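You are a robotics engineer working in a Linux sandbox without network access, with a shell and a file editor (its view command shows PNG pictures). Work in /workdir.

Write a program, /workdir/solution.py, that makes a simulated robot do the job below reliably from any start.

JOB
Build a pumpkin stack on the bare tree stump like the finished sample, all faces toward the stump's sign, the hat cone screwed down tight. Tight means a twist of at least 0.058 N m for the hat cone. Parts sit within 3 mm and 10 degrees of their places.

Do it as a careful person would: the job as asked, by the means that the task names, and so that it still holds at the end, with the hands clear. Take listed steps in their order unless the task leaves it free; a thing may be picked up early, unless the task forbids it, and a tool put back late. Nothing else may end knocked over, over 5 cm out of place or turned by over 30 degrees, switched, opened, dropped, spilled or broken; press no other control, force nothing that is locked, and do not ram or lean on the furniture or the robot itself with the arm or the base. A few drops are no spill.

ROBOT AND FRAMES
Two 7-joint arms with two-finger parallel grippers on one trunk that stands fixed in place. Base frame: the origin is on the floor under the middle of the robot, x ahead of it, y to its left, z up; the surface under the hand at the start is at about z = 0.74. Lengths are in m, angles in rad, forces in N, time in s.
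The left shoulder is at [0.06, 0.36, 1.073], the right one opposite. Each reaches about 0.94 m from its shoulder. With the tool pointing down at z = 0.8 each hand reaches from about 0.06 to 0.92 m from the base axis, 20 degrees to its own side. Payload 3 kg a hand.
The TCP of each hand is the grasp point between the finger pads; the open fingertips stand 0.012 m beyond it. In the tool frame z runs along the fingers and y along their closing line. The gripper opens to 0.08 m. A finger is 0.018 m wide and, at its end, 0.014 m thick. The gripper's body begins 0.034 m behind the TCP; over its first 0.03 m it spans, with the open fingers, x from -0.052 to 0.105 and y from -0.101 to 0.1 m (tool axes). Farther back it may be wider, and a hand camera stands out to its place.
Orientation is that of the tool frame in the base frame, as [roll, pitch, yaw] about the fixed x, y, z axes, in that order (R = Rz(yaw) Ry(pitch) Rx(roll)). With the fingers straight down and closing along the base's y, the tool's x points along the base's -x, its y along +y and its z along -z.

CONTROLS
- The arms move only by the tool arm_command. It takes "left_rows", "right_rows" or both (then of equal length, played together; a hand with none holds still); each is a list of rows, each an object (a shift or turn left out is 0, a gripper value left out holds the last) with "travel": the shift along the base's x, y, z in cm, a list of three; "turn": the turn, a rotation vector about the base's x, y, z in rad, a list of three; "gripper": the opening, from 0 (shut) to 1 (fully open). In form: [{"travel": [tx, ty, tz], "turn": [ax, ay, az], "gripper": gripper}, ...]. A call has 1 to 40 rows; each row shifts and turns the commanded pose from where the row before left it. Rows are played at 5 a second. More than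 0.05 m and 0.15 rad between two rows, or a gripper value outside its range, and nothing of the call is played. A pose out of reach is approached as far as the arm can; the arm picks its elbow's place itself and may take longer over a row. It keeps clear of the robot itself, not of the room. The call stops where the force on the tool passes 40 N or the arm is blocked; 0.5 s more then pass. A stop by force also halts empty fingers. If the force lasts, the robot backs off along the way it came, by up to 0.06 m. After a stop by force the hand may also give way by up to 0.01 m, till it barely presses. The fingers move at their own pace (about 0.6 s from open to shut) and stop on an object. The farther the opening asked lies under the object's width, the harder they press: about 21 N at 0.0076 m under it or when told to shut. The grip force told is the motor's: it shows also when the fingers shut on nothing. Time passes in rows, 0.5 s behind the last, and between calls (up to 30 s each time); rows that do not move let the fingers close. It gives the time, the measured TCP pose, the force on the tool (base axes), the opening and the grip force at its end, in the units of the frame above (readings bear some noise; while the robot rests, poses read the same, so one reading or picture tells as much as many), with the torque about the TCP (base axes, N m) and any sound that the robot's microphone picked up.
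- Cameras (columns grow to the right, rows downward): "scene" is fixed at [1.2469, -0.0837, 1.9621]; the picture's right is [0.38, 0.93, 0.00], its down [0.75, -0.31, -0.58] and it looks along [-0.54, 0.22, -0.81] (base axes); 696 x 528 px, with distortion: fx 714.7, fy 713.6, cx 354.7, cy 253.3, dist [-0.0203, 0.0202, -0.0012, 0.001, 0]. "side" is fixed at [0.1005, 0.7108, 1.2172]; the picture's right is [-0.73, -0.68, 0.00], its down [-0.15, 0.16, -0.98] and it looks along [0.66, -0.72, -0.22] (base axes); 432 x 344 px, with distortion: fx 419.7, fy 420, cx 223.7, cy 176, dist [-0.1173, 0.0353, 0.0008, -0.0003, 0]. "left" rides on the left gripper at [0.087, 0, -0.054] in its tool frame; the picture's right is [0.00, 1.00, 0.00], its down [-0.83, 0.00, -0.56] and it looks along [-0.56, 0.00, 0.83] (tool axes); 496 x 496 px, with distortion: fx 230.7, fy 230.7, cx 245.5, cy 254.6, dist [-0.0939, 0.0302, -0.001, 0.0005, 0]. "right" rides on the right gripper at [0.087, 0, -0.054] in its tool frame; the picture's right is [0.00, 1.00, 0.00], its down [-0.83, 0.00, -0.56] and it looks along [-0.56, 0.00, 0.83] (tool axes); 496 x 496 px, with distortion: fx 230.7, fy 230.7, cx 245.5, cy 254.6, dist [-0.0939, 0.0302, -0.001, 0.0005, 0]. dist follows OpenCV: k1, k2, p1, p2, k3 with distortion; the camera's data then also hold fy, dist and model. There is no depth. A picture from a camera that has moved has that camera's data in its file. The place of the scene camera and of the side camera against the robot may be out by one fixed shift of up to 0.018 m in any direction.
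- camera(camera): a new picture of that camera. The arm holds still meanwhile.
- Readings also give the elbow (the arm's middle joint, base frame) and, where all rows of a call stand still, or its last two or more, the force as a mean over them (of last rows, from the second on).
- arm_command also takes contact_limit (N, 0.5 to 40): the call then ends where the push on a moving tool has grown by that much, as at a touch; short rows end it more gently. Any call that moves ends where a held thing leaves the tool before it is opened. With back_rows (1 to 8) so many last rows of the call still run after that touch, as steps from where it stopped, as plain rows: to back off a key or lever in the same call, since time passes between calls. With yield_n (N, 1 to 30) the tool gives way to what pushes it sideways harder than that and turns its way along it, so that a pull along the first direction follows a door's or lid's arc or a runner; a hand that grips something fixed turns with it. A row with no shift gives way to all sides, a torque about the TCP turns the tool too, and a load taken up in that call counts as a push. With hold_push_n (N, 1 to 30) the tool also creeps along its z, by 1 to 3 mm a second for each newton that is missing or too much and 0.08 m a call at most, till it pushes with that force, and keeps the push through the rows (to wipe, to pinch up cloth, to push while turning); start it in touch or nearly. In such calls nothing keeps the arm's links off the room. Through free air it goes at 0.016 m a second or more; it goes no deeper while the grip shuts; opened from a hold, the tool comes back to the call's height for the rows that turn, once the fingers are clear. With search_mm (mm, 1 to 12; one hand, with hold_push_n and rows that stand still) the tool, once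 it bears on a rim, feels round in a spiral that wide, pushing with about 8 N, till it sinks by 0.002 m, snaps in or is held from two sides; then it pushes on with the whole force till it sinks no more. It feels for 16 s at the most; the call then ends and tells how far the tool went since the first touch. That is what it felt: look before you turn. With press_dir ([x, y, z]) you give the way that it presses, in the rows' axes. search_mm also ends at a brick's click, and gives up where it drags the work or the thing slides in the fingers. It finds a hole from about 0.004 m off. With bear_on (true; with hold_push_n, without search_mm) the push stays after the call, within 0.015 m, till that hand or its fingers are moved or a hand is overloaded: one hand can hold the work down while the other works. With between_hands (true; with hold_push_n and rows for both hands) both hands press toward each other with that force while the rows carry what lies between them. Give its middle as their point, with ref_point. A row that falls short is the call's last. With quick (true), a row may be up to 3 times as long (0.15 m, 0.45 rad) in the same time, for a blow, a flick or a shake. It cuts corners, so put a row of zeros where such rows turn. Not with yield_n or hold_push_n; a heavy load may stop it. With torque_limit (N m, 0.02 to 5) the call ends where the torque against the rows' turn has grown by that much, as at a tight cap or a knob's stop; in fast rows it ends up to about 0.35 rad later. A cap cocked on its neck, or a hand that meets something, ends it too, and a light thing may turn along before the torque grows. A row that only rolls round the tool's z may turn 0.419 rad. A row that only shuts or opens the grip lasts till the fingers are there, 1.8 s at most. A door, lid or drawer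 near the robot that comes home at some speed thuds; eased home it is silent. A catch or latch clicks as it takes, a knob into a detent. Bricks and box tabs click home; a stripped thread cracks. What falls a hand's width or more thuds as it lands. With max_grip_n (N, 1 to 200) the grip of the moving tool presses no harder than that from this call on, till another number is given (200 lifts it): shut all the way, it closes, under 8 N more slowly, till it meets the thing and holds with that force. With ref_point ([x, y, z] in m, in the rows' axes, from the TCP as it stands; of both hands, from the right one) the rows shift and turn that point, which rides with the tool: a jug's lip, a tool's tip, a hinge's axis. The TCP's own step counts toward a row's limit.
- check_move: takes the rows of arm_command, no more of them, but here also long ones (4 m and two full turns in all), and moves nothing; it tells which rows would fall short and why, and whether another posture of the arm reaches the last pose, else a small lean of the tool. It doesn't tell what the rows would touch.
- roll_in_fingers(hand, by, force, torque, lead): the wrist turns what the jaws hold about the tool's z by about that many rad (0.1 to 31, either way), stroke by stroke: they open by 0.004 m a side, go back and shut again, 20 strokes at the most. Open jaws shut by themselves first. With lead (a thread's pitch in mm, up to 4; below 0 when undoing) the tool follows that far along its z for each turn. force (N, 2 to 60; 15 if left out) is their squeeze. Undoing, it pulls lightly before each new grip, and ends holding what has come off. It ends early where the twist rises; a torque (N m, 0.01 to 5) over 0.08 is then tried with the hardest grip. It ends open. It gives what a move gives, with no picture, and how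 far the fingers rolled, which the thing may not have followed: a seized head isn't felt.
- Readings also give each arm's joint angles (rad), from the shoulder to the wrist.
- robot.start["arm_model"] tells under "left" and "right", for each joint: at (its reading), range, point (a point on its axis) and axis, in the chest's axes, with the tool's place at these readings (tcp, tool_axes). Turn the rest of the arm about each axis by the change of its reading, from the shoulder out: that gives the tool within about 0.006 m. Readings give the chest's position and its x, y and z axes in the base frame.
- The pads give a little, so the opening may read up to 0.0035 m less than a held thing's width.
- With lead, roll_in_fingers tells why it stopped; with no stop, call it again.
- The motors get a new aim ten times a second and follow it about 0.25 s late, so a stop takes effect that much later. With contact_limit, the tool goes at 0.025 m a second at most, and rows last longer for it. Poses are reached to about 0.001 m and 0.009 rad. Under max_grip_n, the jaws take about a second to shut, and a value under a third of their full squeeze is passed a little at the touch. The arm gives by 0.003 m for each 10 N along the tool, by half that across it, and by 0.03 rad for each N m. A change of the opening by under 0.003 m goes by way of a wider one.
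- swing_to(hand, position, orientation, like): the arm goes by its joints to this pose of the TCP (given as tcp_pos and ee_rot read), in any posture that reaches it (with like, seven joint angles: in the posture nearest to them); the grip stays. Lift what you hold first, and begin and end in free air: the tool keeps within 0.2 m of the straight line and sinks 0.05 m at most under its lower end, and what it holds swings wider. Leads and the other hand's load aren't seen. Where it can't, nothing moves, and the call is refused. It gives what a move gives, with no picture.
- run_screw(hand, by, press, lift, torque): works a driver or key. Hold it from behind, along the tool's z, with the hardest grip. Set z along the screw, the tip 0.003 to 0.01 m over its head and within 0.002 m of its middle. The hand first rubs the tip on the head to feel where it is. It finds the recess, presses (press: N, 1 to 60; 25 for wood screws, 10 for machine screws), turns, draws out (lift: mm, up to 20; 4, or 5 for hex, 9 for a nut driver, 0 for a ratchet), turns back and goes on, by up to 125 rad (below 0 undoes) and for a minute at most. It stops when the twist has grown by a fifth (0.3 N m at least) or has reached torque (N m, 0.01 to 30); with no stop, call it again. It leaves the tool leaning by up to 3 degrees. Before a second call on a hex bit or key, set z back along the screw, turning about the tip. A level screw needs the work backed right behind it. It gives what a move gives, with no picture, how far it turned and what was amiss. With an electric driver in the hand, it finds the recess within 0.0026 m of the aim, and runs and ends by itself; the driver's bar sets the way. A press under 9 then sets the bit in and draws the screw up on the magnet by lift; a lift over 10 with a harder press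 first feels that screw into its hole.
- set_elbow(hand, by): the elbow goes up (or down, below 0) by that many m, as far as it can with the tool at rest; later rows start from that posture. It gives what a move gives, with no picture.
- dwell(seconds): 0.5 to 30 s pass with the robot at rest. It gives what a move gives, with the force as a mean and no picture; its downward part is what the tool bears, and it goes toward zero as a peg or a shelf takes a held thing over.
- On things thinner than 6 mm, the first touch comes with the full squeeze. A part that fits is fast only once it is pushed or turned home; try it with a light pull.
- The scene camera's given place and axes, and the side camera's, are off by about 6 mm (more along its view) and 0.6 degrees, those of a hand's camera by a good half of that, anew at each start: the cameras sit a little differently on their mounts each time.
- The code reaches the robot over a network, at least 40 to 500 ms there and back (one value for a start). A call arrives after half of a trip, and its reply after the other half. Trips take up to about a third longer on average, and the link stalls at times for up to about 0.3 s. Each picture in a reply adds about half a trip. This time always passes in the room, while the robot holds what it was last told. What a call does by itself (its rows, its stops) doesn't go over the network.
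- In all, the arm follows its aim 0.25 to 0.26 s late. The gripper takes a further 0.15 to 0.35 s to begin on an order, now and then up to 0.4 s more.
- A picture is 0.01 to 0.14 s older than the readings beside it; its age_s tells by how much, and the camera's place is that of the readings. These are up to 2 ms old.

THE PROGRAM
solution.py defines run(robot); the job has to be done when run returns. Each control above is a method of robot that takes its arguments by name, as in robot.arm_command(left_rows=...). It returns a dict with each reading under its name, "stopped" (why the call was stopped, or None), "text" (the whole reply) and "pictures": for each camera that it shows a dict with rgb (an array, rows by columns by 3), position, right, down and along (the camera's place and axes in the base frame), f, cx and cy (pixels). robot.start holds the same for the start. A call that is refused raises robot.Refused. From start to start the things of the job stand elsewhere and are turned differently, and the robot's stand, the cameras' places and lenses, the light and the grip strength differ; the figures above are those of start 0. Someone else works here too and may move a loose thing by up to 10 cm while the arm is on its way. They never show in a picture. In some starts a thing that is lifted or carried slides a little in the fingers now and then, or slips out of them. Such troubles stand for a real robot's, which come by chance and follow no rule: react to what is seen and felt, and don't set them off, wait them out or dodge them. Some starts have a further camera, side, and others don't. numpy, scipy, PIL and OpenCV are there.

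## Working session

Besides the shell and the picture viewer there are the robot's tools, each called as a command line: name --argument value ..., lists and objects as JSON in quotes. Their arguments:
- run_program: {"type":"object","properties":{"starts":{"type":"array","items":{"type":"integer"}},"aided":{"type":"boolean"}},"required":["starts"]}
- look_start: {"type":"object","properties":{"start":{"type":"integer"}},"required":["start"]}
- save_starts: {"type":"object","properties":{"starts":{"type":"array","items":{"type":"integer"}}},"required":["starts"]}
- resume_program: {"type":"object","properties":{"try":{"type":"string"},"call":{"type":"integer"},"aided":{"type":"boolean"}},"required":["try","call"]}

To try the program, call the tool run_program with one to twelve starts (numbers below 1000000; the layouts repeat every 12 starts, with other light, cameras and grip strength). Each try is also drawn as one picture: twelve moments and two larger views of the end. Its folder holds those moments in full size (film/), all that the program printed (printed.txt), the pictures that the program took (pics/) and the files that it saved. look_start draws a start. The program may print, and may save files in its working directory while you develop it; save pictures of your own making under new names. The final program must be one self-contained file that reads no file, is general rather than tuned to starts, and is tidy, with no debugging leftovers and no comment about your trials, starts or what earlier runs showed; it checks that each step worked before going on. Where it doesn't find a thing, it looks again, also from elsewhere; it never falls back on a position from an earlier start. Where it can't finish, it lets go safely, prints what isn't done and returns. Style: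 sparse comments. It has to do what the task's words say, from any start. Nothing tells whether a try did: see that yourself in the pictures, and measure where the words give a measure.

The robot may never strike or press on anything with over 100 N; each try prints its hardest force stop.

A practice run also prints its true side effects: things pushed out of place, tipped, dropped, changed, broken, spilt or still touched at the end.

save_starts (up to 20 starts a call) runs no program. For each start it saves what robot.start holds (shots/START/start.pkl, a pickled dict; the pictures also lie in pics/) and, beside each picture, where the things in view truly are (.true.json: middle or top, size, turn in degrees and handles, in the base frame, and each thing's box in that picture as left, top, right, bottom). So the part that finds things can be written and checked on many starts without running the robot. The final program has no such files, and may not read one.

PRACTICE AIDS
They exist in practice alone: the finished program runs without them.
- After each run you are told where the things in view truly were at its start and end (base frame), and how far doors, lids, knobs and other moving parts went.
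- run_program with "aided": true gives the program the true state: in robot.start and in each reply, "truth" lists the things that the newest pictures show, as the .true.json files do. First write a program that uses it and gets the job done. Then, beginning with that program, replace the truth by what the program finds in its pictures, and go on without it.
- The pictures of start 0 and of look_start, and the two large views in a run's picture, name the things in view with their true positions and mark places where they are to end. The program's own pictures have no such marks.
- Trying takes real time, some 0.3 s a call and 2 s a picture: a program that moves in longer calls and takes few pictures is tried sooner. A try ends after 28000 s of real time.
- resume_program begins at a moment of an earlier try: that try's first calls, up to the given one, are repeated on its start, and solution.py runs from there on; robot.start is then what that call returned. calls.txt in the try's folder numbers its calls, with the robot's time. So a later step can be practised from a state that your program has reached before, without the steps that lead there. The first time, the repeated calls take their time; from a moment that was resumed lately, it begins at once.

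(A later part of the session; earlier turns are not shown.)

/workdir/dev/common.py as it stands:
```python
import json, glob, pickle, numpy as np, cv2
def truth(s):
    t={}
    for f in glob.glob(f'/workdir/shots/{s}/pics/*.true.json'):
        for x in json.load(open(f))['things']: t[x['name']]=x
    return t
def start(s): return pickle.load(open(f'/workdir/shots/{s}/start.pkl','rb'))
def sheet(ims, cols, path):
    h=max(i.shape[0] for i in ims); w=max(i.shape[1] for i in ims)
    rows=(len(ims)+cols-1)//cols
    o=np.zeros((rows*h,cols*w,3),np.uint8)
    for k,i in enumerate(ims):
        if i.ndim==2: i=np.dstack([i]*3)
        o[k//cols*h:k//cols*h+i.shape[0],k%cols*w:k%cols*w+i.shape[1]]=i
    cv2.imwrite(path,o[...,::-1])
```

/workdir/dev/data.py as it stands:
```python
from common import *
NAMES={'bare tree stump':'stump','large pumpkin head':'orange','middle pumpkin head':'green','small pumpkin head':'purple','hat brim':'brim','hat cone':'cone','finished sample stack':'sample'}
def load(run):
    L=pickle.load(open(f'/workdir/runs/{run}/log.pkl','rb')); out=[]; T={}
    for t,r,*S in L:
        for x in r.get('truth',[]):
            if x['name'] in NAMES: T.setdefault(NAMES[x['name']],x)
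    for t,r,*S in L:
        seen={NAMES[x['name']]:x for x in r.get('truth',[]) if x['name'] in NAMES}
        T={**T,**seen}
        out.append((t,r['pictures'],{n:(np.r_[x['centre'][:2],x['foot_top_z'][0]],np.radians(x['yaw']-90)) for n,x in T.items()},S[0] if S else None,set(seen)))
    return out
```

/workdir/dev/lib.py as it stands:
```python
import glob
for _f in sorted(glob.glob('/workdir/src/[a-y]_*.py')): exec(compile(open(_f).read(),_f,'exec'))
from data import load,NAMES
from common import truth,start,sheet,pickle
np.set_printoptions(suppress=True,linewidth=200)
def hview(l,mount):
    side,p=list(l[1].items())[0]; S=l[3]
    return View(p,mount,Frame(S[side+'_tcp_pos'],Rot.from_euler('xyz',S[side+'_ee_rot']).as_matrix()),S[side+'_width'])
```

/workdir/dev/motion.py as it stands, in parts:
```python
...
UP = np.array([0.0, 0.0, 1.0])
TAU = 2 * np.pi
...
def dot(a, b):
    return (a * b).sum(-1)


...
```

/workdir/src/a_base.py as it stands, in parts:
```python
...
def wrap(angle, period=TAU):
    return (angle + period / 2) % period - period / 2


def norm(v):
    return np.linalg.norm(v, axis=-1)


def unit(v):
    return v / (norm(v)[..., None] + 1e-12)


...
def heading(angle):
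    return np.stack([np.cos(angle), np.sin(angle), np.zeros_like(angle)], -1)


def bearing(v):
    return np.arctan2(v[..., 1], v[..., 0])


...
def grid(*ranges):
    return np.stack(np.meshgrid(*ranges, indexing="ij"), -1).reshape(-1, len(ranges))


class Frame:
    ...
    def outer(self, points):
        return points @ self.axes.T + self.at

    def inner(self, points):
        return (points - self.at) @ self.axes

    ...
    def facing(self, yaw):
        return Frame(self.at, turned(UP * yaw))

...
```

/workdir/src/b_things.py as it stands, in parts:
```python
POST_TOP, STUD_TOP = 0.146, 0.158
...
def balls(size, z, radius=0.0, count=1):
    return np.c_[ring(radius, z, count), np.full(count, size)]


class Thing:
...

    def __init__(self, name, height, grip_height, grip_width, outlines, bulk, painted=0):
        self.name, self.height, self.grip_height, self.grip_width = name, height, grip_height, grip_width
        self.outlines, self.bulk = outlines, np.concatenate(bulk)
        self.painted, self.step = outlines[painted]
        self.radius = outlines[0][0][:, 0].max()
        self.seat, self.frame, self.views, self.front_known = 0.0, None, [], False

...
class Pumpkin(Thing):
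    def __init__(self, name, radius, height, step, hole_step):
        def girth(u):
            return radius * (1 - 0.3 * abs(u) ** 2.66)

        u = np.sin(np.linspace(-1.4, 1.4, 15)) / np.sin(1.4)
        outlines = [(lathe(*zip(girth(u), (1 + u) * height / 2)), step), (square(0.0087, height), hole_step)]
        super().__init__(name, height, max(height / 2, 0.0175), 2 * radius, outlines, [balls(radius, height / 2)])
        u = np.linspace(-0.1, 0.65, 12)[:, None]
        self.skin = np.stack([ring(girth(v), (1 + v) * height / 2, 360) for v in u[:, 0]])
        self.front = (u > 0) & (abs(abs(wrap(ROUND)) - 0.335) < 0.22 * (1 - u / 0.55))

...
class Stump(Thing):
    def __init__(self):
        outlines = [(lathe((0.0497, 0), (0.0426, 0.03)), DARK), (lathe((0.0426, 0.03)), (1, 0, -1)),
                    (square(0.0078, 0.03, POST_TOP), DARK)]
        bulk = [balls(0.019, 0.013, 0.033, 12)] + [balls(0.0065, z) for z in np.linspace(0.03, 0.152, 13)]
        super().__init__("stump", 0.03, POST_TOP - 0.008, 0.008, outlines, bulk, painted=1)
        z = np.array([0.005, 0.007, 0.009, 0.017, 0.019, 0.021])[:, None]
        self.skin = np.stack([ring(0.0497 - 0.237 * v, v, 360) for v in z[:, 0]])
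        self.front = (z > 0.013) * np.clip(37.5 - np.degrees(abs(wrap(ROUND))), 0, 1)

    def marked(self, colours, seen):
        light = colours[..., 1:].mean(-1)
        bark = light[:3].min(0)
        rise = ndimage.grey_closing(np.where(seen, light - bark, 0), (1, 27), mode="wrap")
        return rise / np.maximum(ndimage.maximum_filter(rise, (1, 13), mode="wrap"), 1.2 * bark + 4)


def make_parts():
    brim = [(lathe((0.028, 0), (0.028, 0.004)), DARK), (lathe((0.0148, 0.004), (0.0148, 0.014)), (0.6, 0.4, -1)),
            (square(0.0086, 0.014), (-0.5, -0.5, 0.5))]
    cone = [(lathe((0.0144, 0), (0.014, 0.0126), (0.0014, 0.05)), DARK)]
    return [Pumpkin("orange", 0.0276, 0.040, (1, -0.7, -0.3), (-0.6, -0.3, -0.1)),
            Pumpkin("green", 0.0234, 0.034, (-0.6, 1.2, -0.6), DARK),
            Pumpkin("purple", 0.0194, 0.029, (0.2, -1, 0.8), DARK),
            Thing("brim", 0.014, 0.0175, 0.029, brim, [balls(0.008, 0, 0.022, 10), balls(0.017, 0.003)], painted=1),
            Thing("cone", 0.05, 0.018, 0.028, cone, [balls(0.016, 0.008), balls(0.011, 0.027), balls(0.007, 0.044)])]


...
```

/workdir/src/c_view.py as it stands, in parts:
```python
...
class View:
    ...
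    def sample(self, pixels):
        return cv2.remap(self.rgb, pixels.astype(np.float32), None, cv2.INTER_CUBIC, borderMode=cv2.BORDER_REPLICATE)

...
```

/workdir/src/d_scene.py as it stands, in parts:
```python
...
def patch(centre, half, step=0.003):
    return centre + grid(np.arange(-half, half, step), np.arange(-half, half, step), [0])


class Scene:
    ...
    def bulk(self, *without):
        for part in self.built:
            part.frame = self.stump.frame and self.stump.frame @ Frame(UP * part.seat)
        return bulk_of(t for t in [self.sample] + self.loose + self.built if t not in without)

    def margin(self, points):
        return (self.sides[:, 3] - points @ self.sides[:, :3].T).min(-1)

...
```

```bash
cd /workdir/src && python - <<'E'
s=open('b_things.py').read()
s=s.replace("1.2 * bark + 4","1.6 * bark + 4").replace("POST_TOP - 0.008, 0.008, outlines","STUD_TOP + 0.003, 0.006, outlines").replace("max(height / 2, 0.0175)","max(height / 2 + 0.002, 0.0175)")
open('b_things.py','w').write(s)
E
cat > e_arm.py <<'E'
STILL = {"travel": [0, 0, 0]}
SPARE_REACH = 0.008


def tool_axes(pose):
    out, lean = heading(pose[..., 3]), pose[..., 4:5]
    x = out * np.cos(lean) + UP * np.sin(lean)
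    z = out * np.sin(lean) - UP * np.cos(lean)
    return np.stack([x, np.cross(z, x), z], -1)


def tool_frame(pose):
    return Frame(pose[:3], tool_axes(pose))


def raised(pose, by):
    return pose + np.multiply.outer(by, [0, 0, 1, 0, 0])


class Arm:
    """Poses are (x, y, z, bearing of the camera's side, lean of the fingers toward that side)."""

    def __init__(self, robot, side):
        self.robot, self.side, self.state = robot, side, robot.start
        model = robot.start["arm_model"][side]
        points, axes = np.array(model["point"]), np.array(model["axis"])
        self.shoulder = points[0] + robot.start["chest position"]
        self.mirror = np.sign(axes[0, 2])
        self.limits = np.array(model["range"])
        upper, fore = points[3] - points[0], points[4] - points[3]
        self.upper, self.fore = norm(upper), norm(fore)
        self.upper_kink = np.arccos(abs(unit(upper) @ axes[2]))
        self.fore_kink = np.arccos(abs(unit(fore) @ axes[4]))
        self.crank = norm(np.cross(points[6] - points[5], axes[6]))
        self.hand = abs((model["tcp"] - points[5]) @ axes[6])
        self.sync()

    def read(self, name):
        return np.array(self.state[f"{self.side}_{name}"])

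    def frame(self):
        return Frame(self.read("tcp_pos"), Rot.from_euler("xyz", self.read("ee_rot")).as_matrix())

    def measured(self):
        tool = self.frame()
        return self.unwind([*tool.at, bearing(tool.axes[:, 1]) + np.pi / 2, np.arctan2(tool.axes[2, 0], -tool.axes[2, 2])])

    def sync(self):
        self.pose, self.axes = self.measured(), self.frame().axes

    def unwind(self, pose):
        pose = np.array(pose, float)
        middle = bearing(pose[..., :3] - self.shoulder) + np.pi - self.mirror * self.limits[6].mean()
        pose[..., 3] = middle + wrap(pose[..., 3] - middle)
        return pose

    def posture(self, pose):
        """Elbow-up joint angles, the reach left over, and the wrist's links as capsules."""
        axes = tool_axes(pose)
        z = axes[..., 2]
        flange = pose[..., :3] - self.hand * z
        forearm = unit(flange - self.shoulder)
        for _ in range(6):
            crank = unit(forearm - dot(forearm, z)[..., None] * z)
            wrist = flange - self.crank * crank
            way = wrist - self.shoulder
            span, out = norm(way), heading(bearing(way))
            rise, gap = np.arcsin(way[..., 2] / span), self.upper**2 - self.fore**2
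            lift = np.arccos(np.clip((span**2 + gap) / (2 * span * self.upper), -1, 1)) + self.upper_kink
            dip = np.arccos(np.clip((span**2 - gap) / (2 * span * self.fore), -1, 1)) + self.fore_kink
            forearm = out * np.cos(rise - dip)[..., None] + UP * np.sin(rise - dip)[..., None]
        elbow_axis, wrist_axis = np.cross(UP, out), unit(np.cross(forearm, z))
        roll = np.arctan2(dot(np.cross(elbow_axis, wrist_axis), forearm), dot(elbow_axis, wrist_axis))
        level = bearing(pose[..., :3] - self.shoulder) + np.pi - pose[..., 3]
        spin = level + wrap(np.arctan2(dot(crank, axes[..., 1]), -dot(crank, axes[..., 0])) - level)
        joints = np.stack([self.mirror * bearing(way), np.pi / 2 - rise - lift, 0 * span, lift + dip,
                           self.mirror * roll, np.arccos(dot(forearm, z)), self.mirror * spin], -1)
        aside = self.mirror * wrist_axis
        links = [(flange - 0.05 * z, flange + 0.08 * z, 0.046), (flange, wrist, 0.046),
                 (wrist, wrist + 0.08 * aside, 0.052),
                 (wrist + 0.08 * aside, wrist + 0.05 * aside - 0.2 * forearm, 0.048),
                 (wrist - 0.2 * forearm, wrist - 0.38 * forearm, 0.07)]
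        return joints, self.upper + self.fore - span, links

    def reaches(self, pose):
        joints, slack, _ = self.posture(pose)
        inside = (joints > self.limits[:, 0] + 0.2) & (joints < self.limits[:, 1] - 0.2)
        return inside.all(-1) & (slack > SPARE_REACH - 0.001) & (joints[..., 5] > 0.35)

    def drawn_in(self, pose):
        pose = np.array(pose, float)
        for _ in range(3):
            short = np.maximum(SPARE_REACH - self.posture(pose)[1], 0)
            pose[..., :3] -= heading(bearing(pose[..., :3] - self.shoulder)) * short[..., None]
        return pose

    def play(self, rows, **options):
        self.state = self.robot.arm_command(**{f"{self.side}_rows": rows}, **options)
        arrived = not self.state["stopped"] and norm(self.read("tcp_pos") - self.pose[:3]) < 0.006
        if not arrived or "hold_push_n" in options:
            self.sync()
        return arrived

    def move(self, *goals, step=0.03, turn_step=0.14, **options):
        rows = []
        for goal in goals:
            start, way = self.pose, goal - self.pose
            count = int(max(norm(way[:3]) / step, norm(way[3:]) / turn_step)) + 1
            for k in range(count):
                self.pose = start + way * (k + 1) / count
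                axes = tool_axes(self.pose)
                turn = Rot.from_matrix(axes @ self.axes.T).as_rotvec()
                self.axes = axes
                rows.append({"travel": (way[:3] / count * 100).tolist(), "turn": turn.tolist()})
                if len(rows) == 39:
                    if not self.play(rows, **options):
                        return False
                    rows = []
        return self.play(rows + [STILL], **options)

    def settle(self, goal, within=0.0004):
        for _ in range(4):
            error = goal - self.measured()
            if norm(error[:2]) < within and abs(error[2]) < 0.001 and norm(error[3:]) < 0.01:
                break
            if not self.move(self.pose + 0.8 * error, step=0.004, contact_limit=5):
                return False
        return True

    def grip(self, width):
        self.play([{"gripper": float(np.clip(width / 0.08, 0, 1))}, STILL, STILL])
        return self.read("width")


E
cat > f_plan.py <<'E'
LEANS = np.array([0, 0.14, -0.14, 0.28, -0.28, 0.4, -0.4, 0.52, 0.64, 0.76, 0.88])
TRAVEL_HEIGHT = 0.25
GAP = 0.006


def hand_boxes(width):
    """Low and high corners, in the tool frame, of the fingers, the body and the camera."""
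    y = width / 2
    return np.array([[(-0.009, y, -0.012), (0.009, y + 0.016, 0.012)], [(-0.009, -y - 0.016, -0.012), (0.009, -y, 0.012)],
                     [(-0.011, y, -0.034), (0.011, y + 0.027, -0.012)], [(-0.011, -y - 0.027, -0.034), (0.011, -y, -0.012)],
                     [(-0.022, -0.102, -0.064), (0.022, 0.102, -0.034)], [(-0.033, -0.105, -0.155), (0.033, 0.105, -0.064)],
                     [(-0.052, -0.022, -0.085), (0, 0.022, -0.04)], [(0, -0.008, -0.095), (0.08, 0.008, -0.055)],
                     [(0.068, -0.016, -0.074), (0.106, 0.016, -0.036)]])


def jaw_width(thing):
    return min(thing.grip_width + 0.024, 0.08)


class Planner:
    def __init__(self, arm, scene):
        self.arm, self.scene = arm, scene
        self.random = np.random.default_rng(0)

    def clearance(self, poses, width, bulk, load=0.0):
        """Distance of the hand, its load and the wrist from things, table and wall; -1 out of reach."""
        at, axes, boxes = poses[..., :3], tool_axes(poses), hand_boxes(width)
        wall, level = self.scene.wall, self.scene.centre[2]
        local = (bulk[:, :3] - at[..., None, :]) @ axes
        gaps = [np.where(self.arm.reaches(poses), 1, -1)]
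        for k, (low, high) in enumerate(boxes):
            corners = at[..., None, :] + grid(*zip(low, high)) @ np.swapaxes(axes, -1, -2)
            gaps.append((norm(local - np.clip(local, low, high)) - bulk[:, 3]).min(-1))
            gaps.append(wall[3] - (corners @ wall[:3]).max(-1))
            if k > 3:
                gaps.append(3 * (corners[..., 2].min(-1) - level) - 2 * GAP)
        for start, end, radius in self.arm.posture(poses)[2] + [(at, at - 0.005 * UP, load)]:
            way, offsets = (end - start)[..., None, :], bulk[:, :3] - start[..., None, :]
            along = np.clip(dot(offsets, way) / dot(way, way), 0, 1)[..., None]
            gaps.append((norm(offsets - along * way) - bulk[:, 3]).min(-1) - radius)
            gaps.append(wall[3] - np.maximum(start @ wall[:3], end @ wall[:3]) - radius)
        return np.min(gaps, 0)

    def ascent(self, poses):
        rise = np.maximum(self.scene.centre[2] + TRAVEL_HEIGHT - poses[..., 2], 0)
        return self.arm.drawn_in([raised(poses, share * rise) for share in (0.15, 0.35, 0.55, 0.75, 1)])

    def access(self, poses, width, bulk, load=0.0):
        gaps = self.clearance(poses, width, bulk, load)
        free = gaps > GAP
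        if free.any():
            gaps[free] = np.minimum(gaps[free], self.clearance(self.ascent(poses[free]), width, bulk, load).min(0))
        return gaps

    def route(self, goal, width, bulk, load=0.0):
        """Waypoints to the goal: straight, over the top, or by way of a turn far from the wall."""
        start = self.arm.pose
        up, down = list(self.ascent(start)), list(self.ascent(goal))[::-1]
        hub = self.scene.centre + UP * TRAVEL_HEIGHT - 0.06 * self.scene.wall[:3]
        for stops in ([], up + down, up + [np.r_[hub, start[3:]], np.r_[hub, goal[3:]]] + down):
            stops = [start] + stops + [goal]
            legs = [np.linspace(a, b, int(max(norm((b - a)[:3]) / 0.025, norm((b - a)[3:]) / 0.13)) + 2)[1:]
                    for a, b in zip(stops, stops[1:]) if norm(b - a) > 1e-4]
            path = self.arm.drawn_in(np.concatenate(legs + [[goal]]))
            if self.clearance(path, width, bulk, load).min() > (0.025 if len(stops) == 2 else GAP / 2):
                break
        return path

    def cost(self, poses, thing, *without):
        gaps = self.access(poses, jaw_width(thing), self.scene.bulk(thing, *without), min(thing.radius, 0.028))
        return np.where(gaps > GAP, abs(poses[..., 4]) + 40 * np.maximum(0.025 - gaps, 0), np.inf)

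    def holds(self, thing, foot, bearings, leans):
        bearings, leans = np.broadcast_arrays(bearings, leans)
        at = foot + UP * (thing.grip_height + 0.004 * np.minimum(abs(leans), 0.6)[..., None] * (thing.name in ("brim", "stump")))
        return self.arm.unwind(np.concatenate([at, bearings[..., None], leans[..., None]], -1))

    def grasps(self, thing):
        poses = self.holds(thing, thing.frame.at, *grid(ROUND[::5], LEANS).T)
        return poses, self.cost(poses, thing)

    def threading_cost(self, part, poses):
        """Cost of poses that hold the part at its seat, with the straight way down the post."""
        top = raised(poses, STUD_TOP + 0.005 - part.seat)
        low = raised(poses, np.maximum(self.scene.centre[2] + STUD_TOP - 0.032 - poses[..., 2], 0))
        return np.where(self.arm.reaches(top), self.cost(low, part, self.scene.stump, *self.scene.built), np.inf)

    def grasp(self, thing, to_thread=False):
        poses, costs = self.grasps(thing)
        poses, costs = poses[np.isfinite(costs)], costs[np.isfinite(costs)]
        if to_thread and len(poses):
            stump = self.scene.stump.frame
            bearings = poses[:, 3:4] + stump.yaw - thing.frame.yaw + thing.twins
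            seated = [self.holds(thing, stump.at + UP * thing.seat, bearings + play, poses[:, 4:]) for play in (-0.1, 0.1)]
            costs += np.maximum(*(self.threading_cost(thing, s) for s in seated)).min(1)
            costs += 0.1 * abs(wrap(poses[:, 3] - thing.frame.yaw, TAU / len(thing.twins)))
        return poses[np.argmin(costs)] if np.isfinite(costs).any() else None

    def shift(self, thing, wanted):
        """A grasp and a pose to set the thing down in, after which wanted() holds."""
        scene, before = self.scene, thing.frame
        grasp = self.grasp(thing)
        if grasp is None:
            return None
        spots = patch(before.at, 0.3, 0.015)
        spots = spots[scene.margin(spots) > 0.05]
        room = np.min([norm(spots - t.frame.at) - t.radius - thing.radius
                       for t in [scene.sample] + scene.loose if t.frame and t is not thing], 0)
        spots, room = spots[room > 0.015], room[room > 0.015]
        if thing is scene.stump:
            order, turns = np.argsort(norm(spots - before.at))[:60], np.zeros(1)
        else:
            upright = self.holds(thing, spots[:, None], np.tile(ROUND[::30], (len(spots), 1)), 0)
            handy = (self.clearance(upright, jaw_width(thing), scene.bulk(thing)) > 0.015).mean(1)
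            order, turns = np.argsort(norm(spots - before.at) - handy - 5 * np.minimum(room, 0.05))[:20], wrap(ROUND[::30])
        try:
            for spot in spots[order]:
                poses = self.holds(thing, spot, grasp[3] + turns, grasp[4])
                costs = self.cost(poses, thing) + 0.05 * abs(turns)
                for k in np.argsort(costs)[:np.isfinite(costs).sum()]:
                    thing.frame = Frame(spot).facing(before.yaw + turns[k])
                    if wanted():
                        return grasp, thing.frame
        finally:
            thing.frame = before
        return None

    def stroke(self, cone):
        """Start and end of the longest clockwise turn round the cone, as upright as may be."""
        best, most = None, 0
        for lean in LEANS:
            poses = self.holds(cone, self.scene.stump.frame.at + UP * cone.seat, ROUND[::5], lean)
            poses = poses[np.argsort(poses[:, 3])]
            runs, count = ndimage.label(self.threading_cost(cone, poses) < abs(lean) + 0.6)
            for run in range(1, count + 1):
                worth = (runs == run).sum() / (1 + 3 * abs(lean))
                if worth > most:
                    best, most = poses[runs == run][[-1, 0]], worth
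        return best


E
python - <<'E'
s=open('b_things.py').read()
s=s.replace("outlines, bulk, painted=0):","outlines, bulk, painted=0, folds=1):").replace("        self.radius = outlines[0][0][:, 0].max()\n","        self.radius, self.twins = outlines[0][0][:, 0].max(), ROUND[::360 // folds]\n")
s=s.replace("balls(0.017, 0.003)], painted=1)","balls(0.017, 0.003)], painted=1, folds=4)").replace("balls(0.007, 0.044)])","balls(0.007, 0.044)], folds=12)")
open('b_things.py','w').write(s)
E
cd ../dev; cat > t5.py <<'E'
from lib import *
import time,sys,collections
class R: start=start(0)
rng=np.random.default_rng(int(sys.argv[1])); N=int(sys.argv[2])
TT=[load(f'006_start{s}')[3][2] for s in range(12)] if not glob.glob('tt.pkl') else pickle.load(open('tt.pkl','rb'))
pickle.dump(TT,open('tt.pkl','wb'))
if N==12:
    for T in TT: print({n[0]:Frame(T['sample'][0]).facing(T['sample'][1]).inner(T[n][0])[:2].round(3).tolist() for n in T if n!='sample'})
for it in range(N):
    s=it%12 if N==12 else rng.choice([0,1,4,6,7,8,9,3,10]); T=TT[s]; sc=Scene(); S=sc.sample.frame=Frame(T['sample'][0]).facing(T['sample'][1])
    sc.centre=S.outer(np.array([.12,.075,0])); nr=heading(S.yaw+ROUND[::90]); sc.sides=np.c_[nr,nr@sc.centre+.195]; sc.wall=sc.sides[2]+[0,0,0,.02]
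    arm=min([Arm(R,'left'),Arm(R,'right')],key=lambda a:norm(a.shoulder-sc.centre)); P=Planner(arm,sc)
    for t in sc.loose:
        while 1:
            t.frame=Frame(T[t.name][0]).facing(T[t.name][1]) if N==12 else Frame(S.outer(np.r_[rng.uniform(.0,.29),rng.uniform(-.09,.24),0])).facing(rng.uniform(0,TAU))
            if N==12: break
            if norm((t.frame.at-arm.shoulder)[:2])>(.81 if t is sc.stump else .88): continue
            if all(norm(t.frame.at-o.frame.at)>(.155 if t is sc.stump else .1 if o.radius>.04 else .065) for o in [sc.sample]+sc.loose if o.frame and o is not t): break
    o=f'{it} s{s} {norm((sc.stump.frame.at-arm.shoulder)[:2]):.2f} '; t0=time.time()
    for p in sc.parts:
        for k in range(4):
            g=P.grasp(p,True)
            if g is not None: o+=f'{p.name[0]}{g[4]:.1f} '; break
            m=P.shift(p,lambda:P.grasp(p,True) is not None); b=p
            if m is None:
                for b in sorted([x for x in sc.loose if x is not p],key=lambda x:norm(x.frame.at-p.frame.at)):
                    f=b.frame; b.frame=None; ok=P.grasp(p) is not None; b.frame=f
                    m=ok and P.shift(b,lambda:P.grasp(p) is not None)
                    if m: break
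            if not m: o+=f'FAIL[{p.name} {S.inner(p.frame.at)[:2].round(3)} {norm((p.frame.at-arm.shoulder)[:2]):.2f}] '; break
            o+=f'move[{b.name} {m[0][4]:.1f} {norm(m[1].at-b.frame.at):.3f}] '; b.frame=m[1]
        sc.loose.remove(p); sc.built.append(p)
    st=P.stroke(p); print(o,'stroke',None if st is None else (round(st[0,3]-st[1,3],1).item(),st[0,4].item()),round(time.time()-t0),flush=True)
E
OMP_NUM_THREADS=1 python t5.py 0 12 & OMP_NUM_THREADS=1 timeout 400 python t5.py 1 50 > o5.txt; wait; cat o5.txt
```

```text
{'s': [0.178, 0.1], 'o': [0.064, 0.209], 'g': [0.286, 0.107], 'p': [0.153, -0.058], 'b': [0.242, -0.055], 'c': [0.187, 0.219]}
{'s': [0.144, 0.057], 'o': [0.146, -0.053], 'g': [0.221, 0.199], 'p': [0.299, 0.2], 'b': [0.272, 0.037], 'c': [0.02, 0.14]}
{'s': [0.224, 0.093], 'o': [0.113, -0.061], 'g': [0.241, 0.202], 'p': [0.046, 0.118], 'b': [0.238, -0.06], 'c': [0.153, 0.2]}
{'s': [0.19, 0.088], 'o': [0.183, -0.055], 'g': [0.103, -0.018], 'p': [0.289, 0.117], 'b': [0.199, 0.202], 'c': [0.055, 0.14]}
{'s': [0.242, 0.064], 'o': [0.1, -0.081], 'g': [0.255, 0.213], 'p': [0.116, 0.209], 'b': [0.117, 0.049], 'c': [0.001, 0.197]}
{'s': [0.164, 0.093], 'o': [0.128, -0.056], 'g': [0.255, 0.208], 'p': [0.254, -0.054], 'b': [0.135, 0.203], 'c': [0.262, 0.006]}
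{'s': [0.298, 0.057], 'o': [0.103, 0.155], 'g': [0.122, -0.064], 'p': [0.168, 0.033], 'b': [0.223, 0.199], 'c': [-0.01, 0.164]}
{'s': [0.237, 0.07], 'o': [0.216, -0.064], 'g': [0.185, 0.202], 'p': [0.124, 0.109], 'b': [0.027, 0.12], 'c': [-0.02, 0.198]}
{'s': [0.109, 0.133], 'o': [0.183, -0.078], 'g': [0.256, -0.007], 'p': [0.26, -0.078], 'b': [0.224, 0.161], 'c': [0.12, -0.047]}
{'s': [0.146, 0.12], 'o': [0.148, -0.013], 'g': [0.26, 0.207], 'p': [0.255, 0.002], 'b': [0.008, 0.17], 'c': [0.159, 0.223]}
{'s': [0.226, 0.108], 'o': [0.188, -0.006], 'g': [0.1, 0.095], 'p': [0.295, -0.0], 'b': [0.081, 0.212], 'c': [0.097, 0.028]}
{'s': [0.191, 0.112], 'o': [0.272, -0.019], 'g': [0.151, 0.012], 'p': [0.016, 0.174], 'b': [0.209, 0.211], 'c': [0.281, 0.054]}
0 s0 0.70 move[stump 0.0 0.015] o-0.4 g0.0 p0.0 b0.0 c0.0  stroke (5.2, 0.0) 3
1 s1 0.68 o0.0 g0.0 p0.0 b0.0 c-0.1  stroke (5.2, 0.0) 2
2 s2 0.42 o0.0 g0.0 p0.0 b0.0 c-0.1  stroke (5.2, 0.0) 3
3 s3 0.50 o0.0 g0.0 p0.0 b0.0 c0.0  stroke (5.2, 0.0) 3
4 s4 0.61 o0.0 g0.0 p0.0 b0.0 c-0.3  stroke (5.2, 0.0) 1
5 s5 0.48 o0.0 g0.0 p0.0 b0.0 c0.0  stroke (5.2, 0.0) 2
6 s6 0.60 o0.0 g0.0 p0.0 b0.0 c-0.4  stroke (5.2, 0.0) 1
7 s7 0.62 o0.0 g0.0 p-0.1 b0.0 c-0.4  stroke (5.2, 0.0) 1
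8 s8 0.80 o-0.1 g-0.1 p-0.1 b-0.1 c0.1  stroke (2.4, -0.28) 1
9 s9 0.69 o0.0 g0.0 p0.0 FAIL[brim [0.008 0.17 ] 0.82] c0.0  stroke (5.2, 0.0) 1
10 s10 0.47 o0.0 g0.0 p0.0 b0.0 c0.0  stroke (5.2, 0.0) 2
11 s11 0.45 o0.0 g0.0 p0.0 b0.0 c0.0  stroke (5.2, 0.0) 2
0 s7 0.50 o0.0 g0.0 p0.0 b-0.1 c-0.3  stroke (5.2, 0.0) 2
1 s7 0.77 o0.1 g0.1 p0.1 b-0.3 c0.1  stroke (3.0, -0.14) 3
2 s4 0.53 o0.0 g0.0 p0.0 b0.4 c0.0  stroke (5.2, 0.0) 4
3 s0 0.73 o0.0 g0.0 p0.1 b0.0 FAIL[cone [0.067 0.188] 0.83]  stroke (5.2, 0.0) 1
4 s10 0.51 o0.0 g0.0 p0.0 b0.0 c-0.1  stroke (5.2, 0.0) 2
5 s10 0.68 o0.0 g0.0 p0.0 b0.0 c-0.1  stroke (1.9, 0.0) 2
6 s7 0.53 o0.0 g0.0 p0.0 b0.4 c0.0  stroke (5.2, 0.0) 2
7 s8 0.72 o0.0 move[stump 0.0 0.047] g0.8 move[brim 0.0 0.157] p-0.4 b0.0 c0.0  stroke (5.2, 0.0) 4
8 s4 0.72 move[stump 0.0 0.042] move[orange 0.5 0.270] o0.0 g0.0 p0.0 b-0.1 c0.0  stroke (5.2, 0.0) 5
9 s7 0.72 o-0.1 g0.0 p0.0 b0.0 c0.0  stroke (5.2, 0.0) 2
10 s7 0.58 o0.0 g0.0 p0.3 b0.0 c0.0  stroke (5.2, 0.0) 3
11 s6 0.76 o0.0 g0.0 p0.0 b0.0 c0.0  stroke (5.2, 0.0) 2
12 s9 0.72 o0.1 g0.0 p0.0 b0.0 c0.0  stroke (5.2, 0.0) 3
13 s4 0.63 o0.0 g0.0 p-0.3 b0.0 c-0.1  stroke (5.2, 0.0) 1
14 s10 0.52 o0.0 g0.0 p0.0 b0.0 c0.0  stroke (5.2, 0.0) 3
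15 s4 0.56 o0.0 g0.0 p0.3 b0.0 c0.0  stroke (5.2, 0.0) 3
16 s8 0.63 o0.0 move[stump 0.0 0.030] g0.5 p0.0 b0.3 c0.0  stroke (5.2, 0.0) 4
17 s3 0.63 o0.0 g0.0 p0.0 b0.0 c0.0  stroke (5.2, 0.0) 4
18 s10 0.49 o0.0 g0.0 p0.0 b0.0 c0.0  stroke (5.2, 0.0) 4
19 s3 0.51 o0.0 g0.0 p0.0 b0.0 c0.0  stroke (5.2, 0.0) 4
20 s3 0.42 o0.0 g0.0 p0.0 b0.0 c0.0  stroke (5.2, 0.0) 4
21 s10 0.41 o0.0 g0.0 p0.0 b0.0 c0.0  stroke (5.3, 0.0) 4
22 s9 0.62 o0.0 g0.0 p0.0 b0.0 c0.0  stroke (5.2, 0.0) 2
23 s10 0.52 o0.0 g0.0 p0.0 b0.0 c0.0  stroke (5.2, 0.0) 4
24 s6 0.70 o0.0 g0.0 p0.0 b0.0 FAIL[cone [0.135 0.203] 0.81]  stroke (5.2, 0.0) 1
25 s9 0.79 o-0.1 g0.1 p-0.1 b0.1 c0.1  stroke (2.1, -0.14) 2
26 s4 0.67 o0.0 g-0.3 p0.0 b0.0 c0.0  stroke (5.2, 0.0) 2
27 s7 0.77 o0.1 g0.1 p0.1 b0.1 c0.1  stroke (3.0, -0.14) 3
28 s8 0.76 o0.4 g0.0 p0.0 b0.0 c0.0  stroke (5.2, 0.0) 3
29 s7 0.58 o0.0 g0.0 p0.0 b0.0 c0.0  stroke (5.2, 0.0) 2
30 s0 0.52 o0.0 g0.0 p0.5 b0.0 c0.4  stroke (5.2, 0.0) 1
31 s3 0.55 o0.0 g0.0 p0.0 b0.0 c0.0  stroke (5.2, 0.0) 2
32 s7 0.70 move[stump 0.0 0.015] move[orange 0.6 0.258] o0.0 g0.0 p0.0 b0.0 c0.0  stroke (5.2, 0.0) 3
33 s3 0.46 o0.0 g-0.1 p0.0 b0.0 c0.0  stroke (5.2, 0.0) 2
34 s10 0.45 o0.0 g0.0 p0.0 b0.0 c0.0  stroke (5.2, 0.0) 3
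35 s1 0.60 o-0.1 g0.0 p0.0 b-0.1 c0.0  stroke (5.2, 0.0) 3
36 s6 0.66 o0.3 g0.0 p0.0 b-0.1 c0.0  stroke (5.2, 0.0) 3
37 s8 0.75 o0.0 move[green -0.1 0.034] g0.0 move[stump 0.0 0.015] move[stump 0.0 0.000] move[stump 0.0 0.000] move[stump 0.0 0.000] b0.0 c0.0  stroke (5.2, 0.0) 4
38 s6 0.78 o0.1 g0.1 p0.1 b0.1 c0.1  stroke (2.3, -0.14) 2
39 s4 0.53 o0.0 g0.0 p0.0 b0.0 c0.4  stroke (5.2, 0.0) 2
40 s10 0.49 o0.0 g0.0 p0.0 b0.0 c0.0  stroke (5.2, 0.0) 4
41 s9 0.59 o0.0 g0.0 p-0.3 b-0.1 c0.0  stroke (5.2, 0.0) 4
42 s6 0.70 o0.0 g0.0 p-0.3 b0.1 c0.0  stroke (5.2, 0.0) 1
43 s7 0.73 o0.0 g0.0 p0.0 FAIL[brim [0.035 0.184] 0.82] c0.0  stroke (5.2, 0.0) 2
44 s8 0.60 o0.4 g-0.3 p0.0 b0.0 c0.5  stroke (5.2, 0.0) 1
45 s10 0.53 o0.0 g0.0 p0.0 b0.0 c0.0  stroke (5.2, 0.0) 4
46 s10 0.47 o0.0 g0.0 p0.0 b0.0 c0.0  stroke (5.2, 0.0) 4
47 s8 0.79 o0.1 g0.1 p0.1 b-0.1 c0.1  stroke (1.9, -0.14) 2
48 s1 0.59 o0.0 g0.0 p0.0 b0.0 c-0.3  stroke (5.2, 0.0) 2
49 s7 0.64 o0.0 g-0.3 p0.0 b0.3 c0.0  stroke (5.2, 0.0) 3
```

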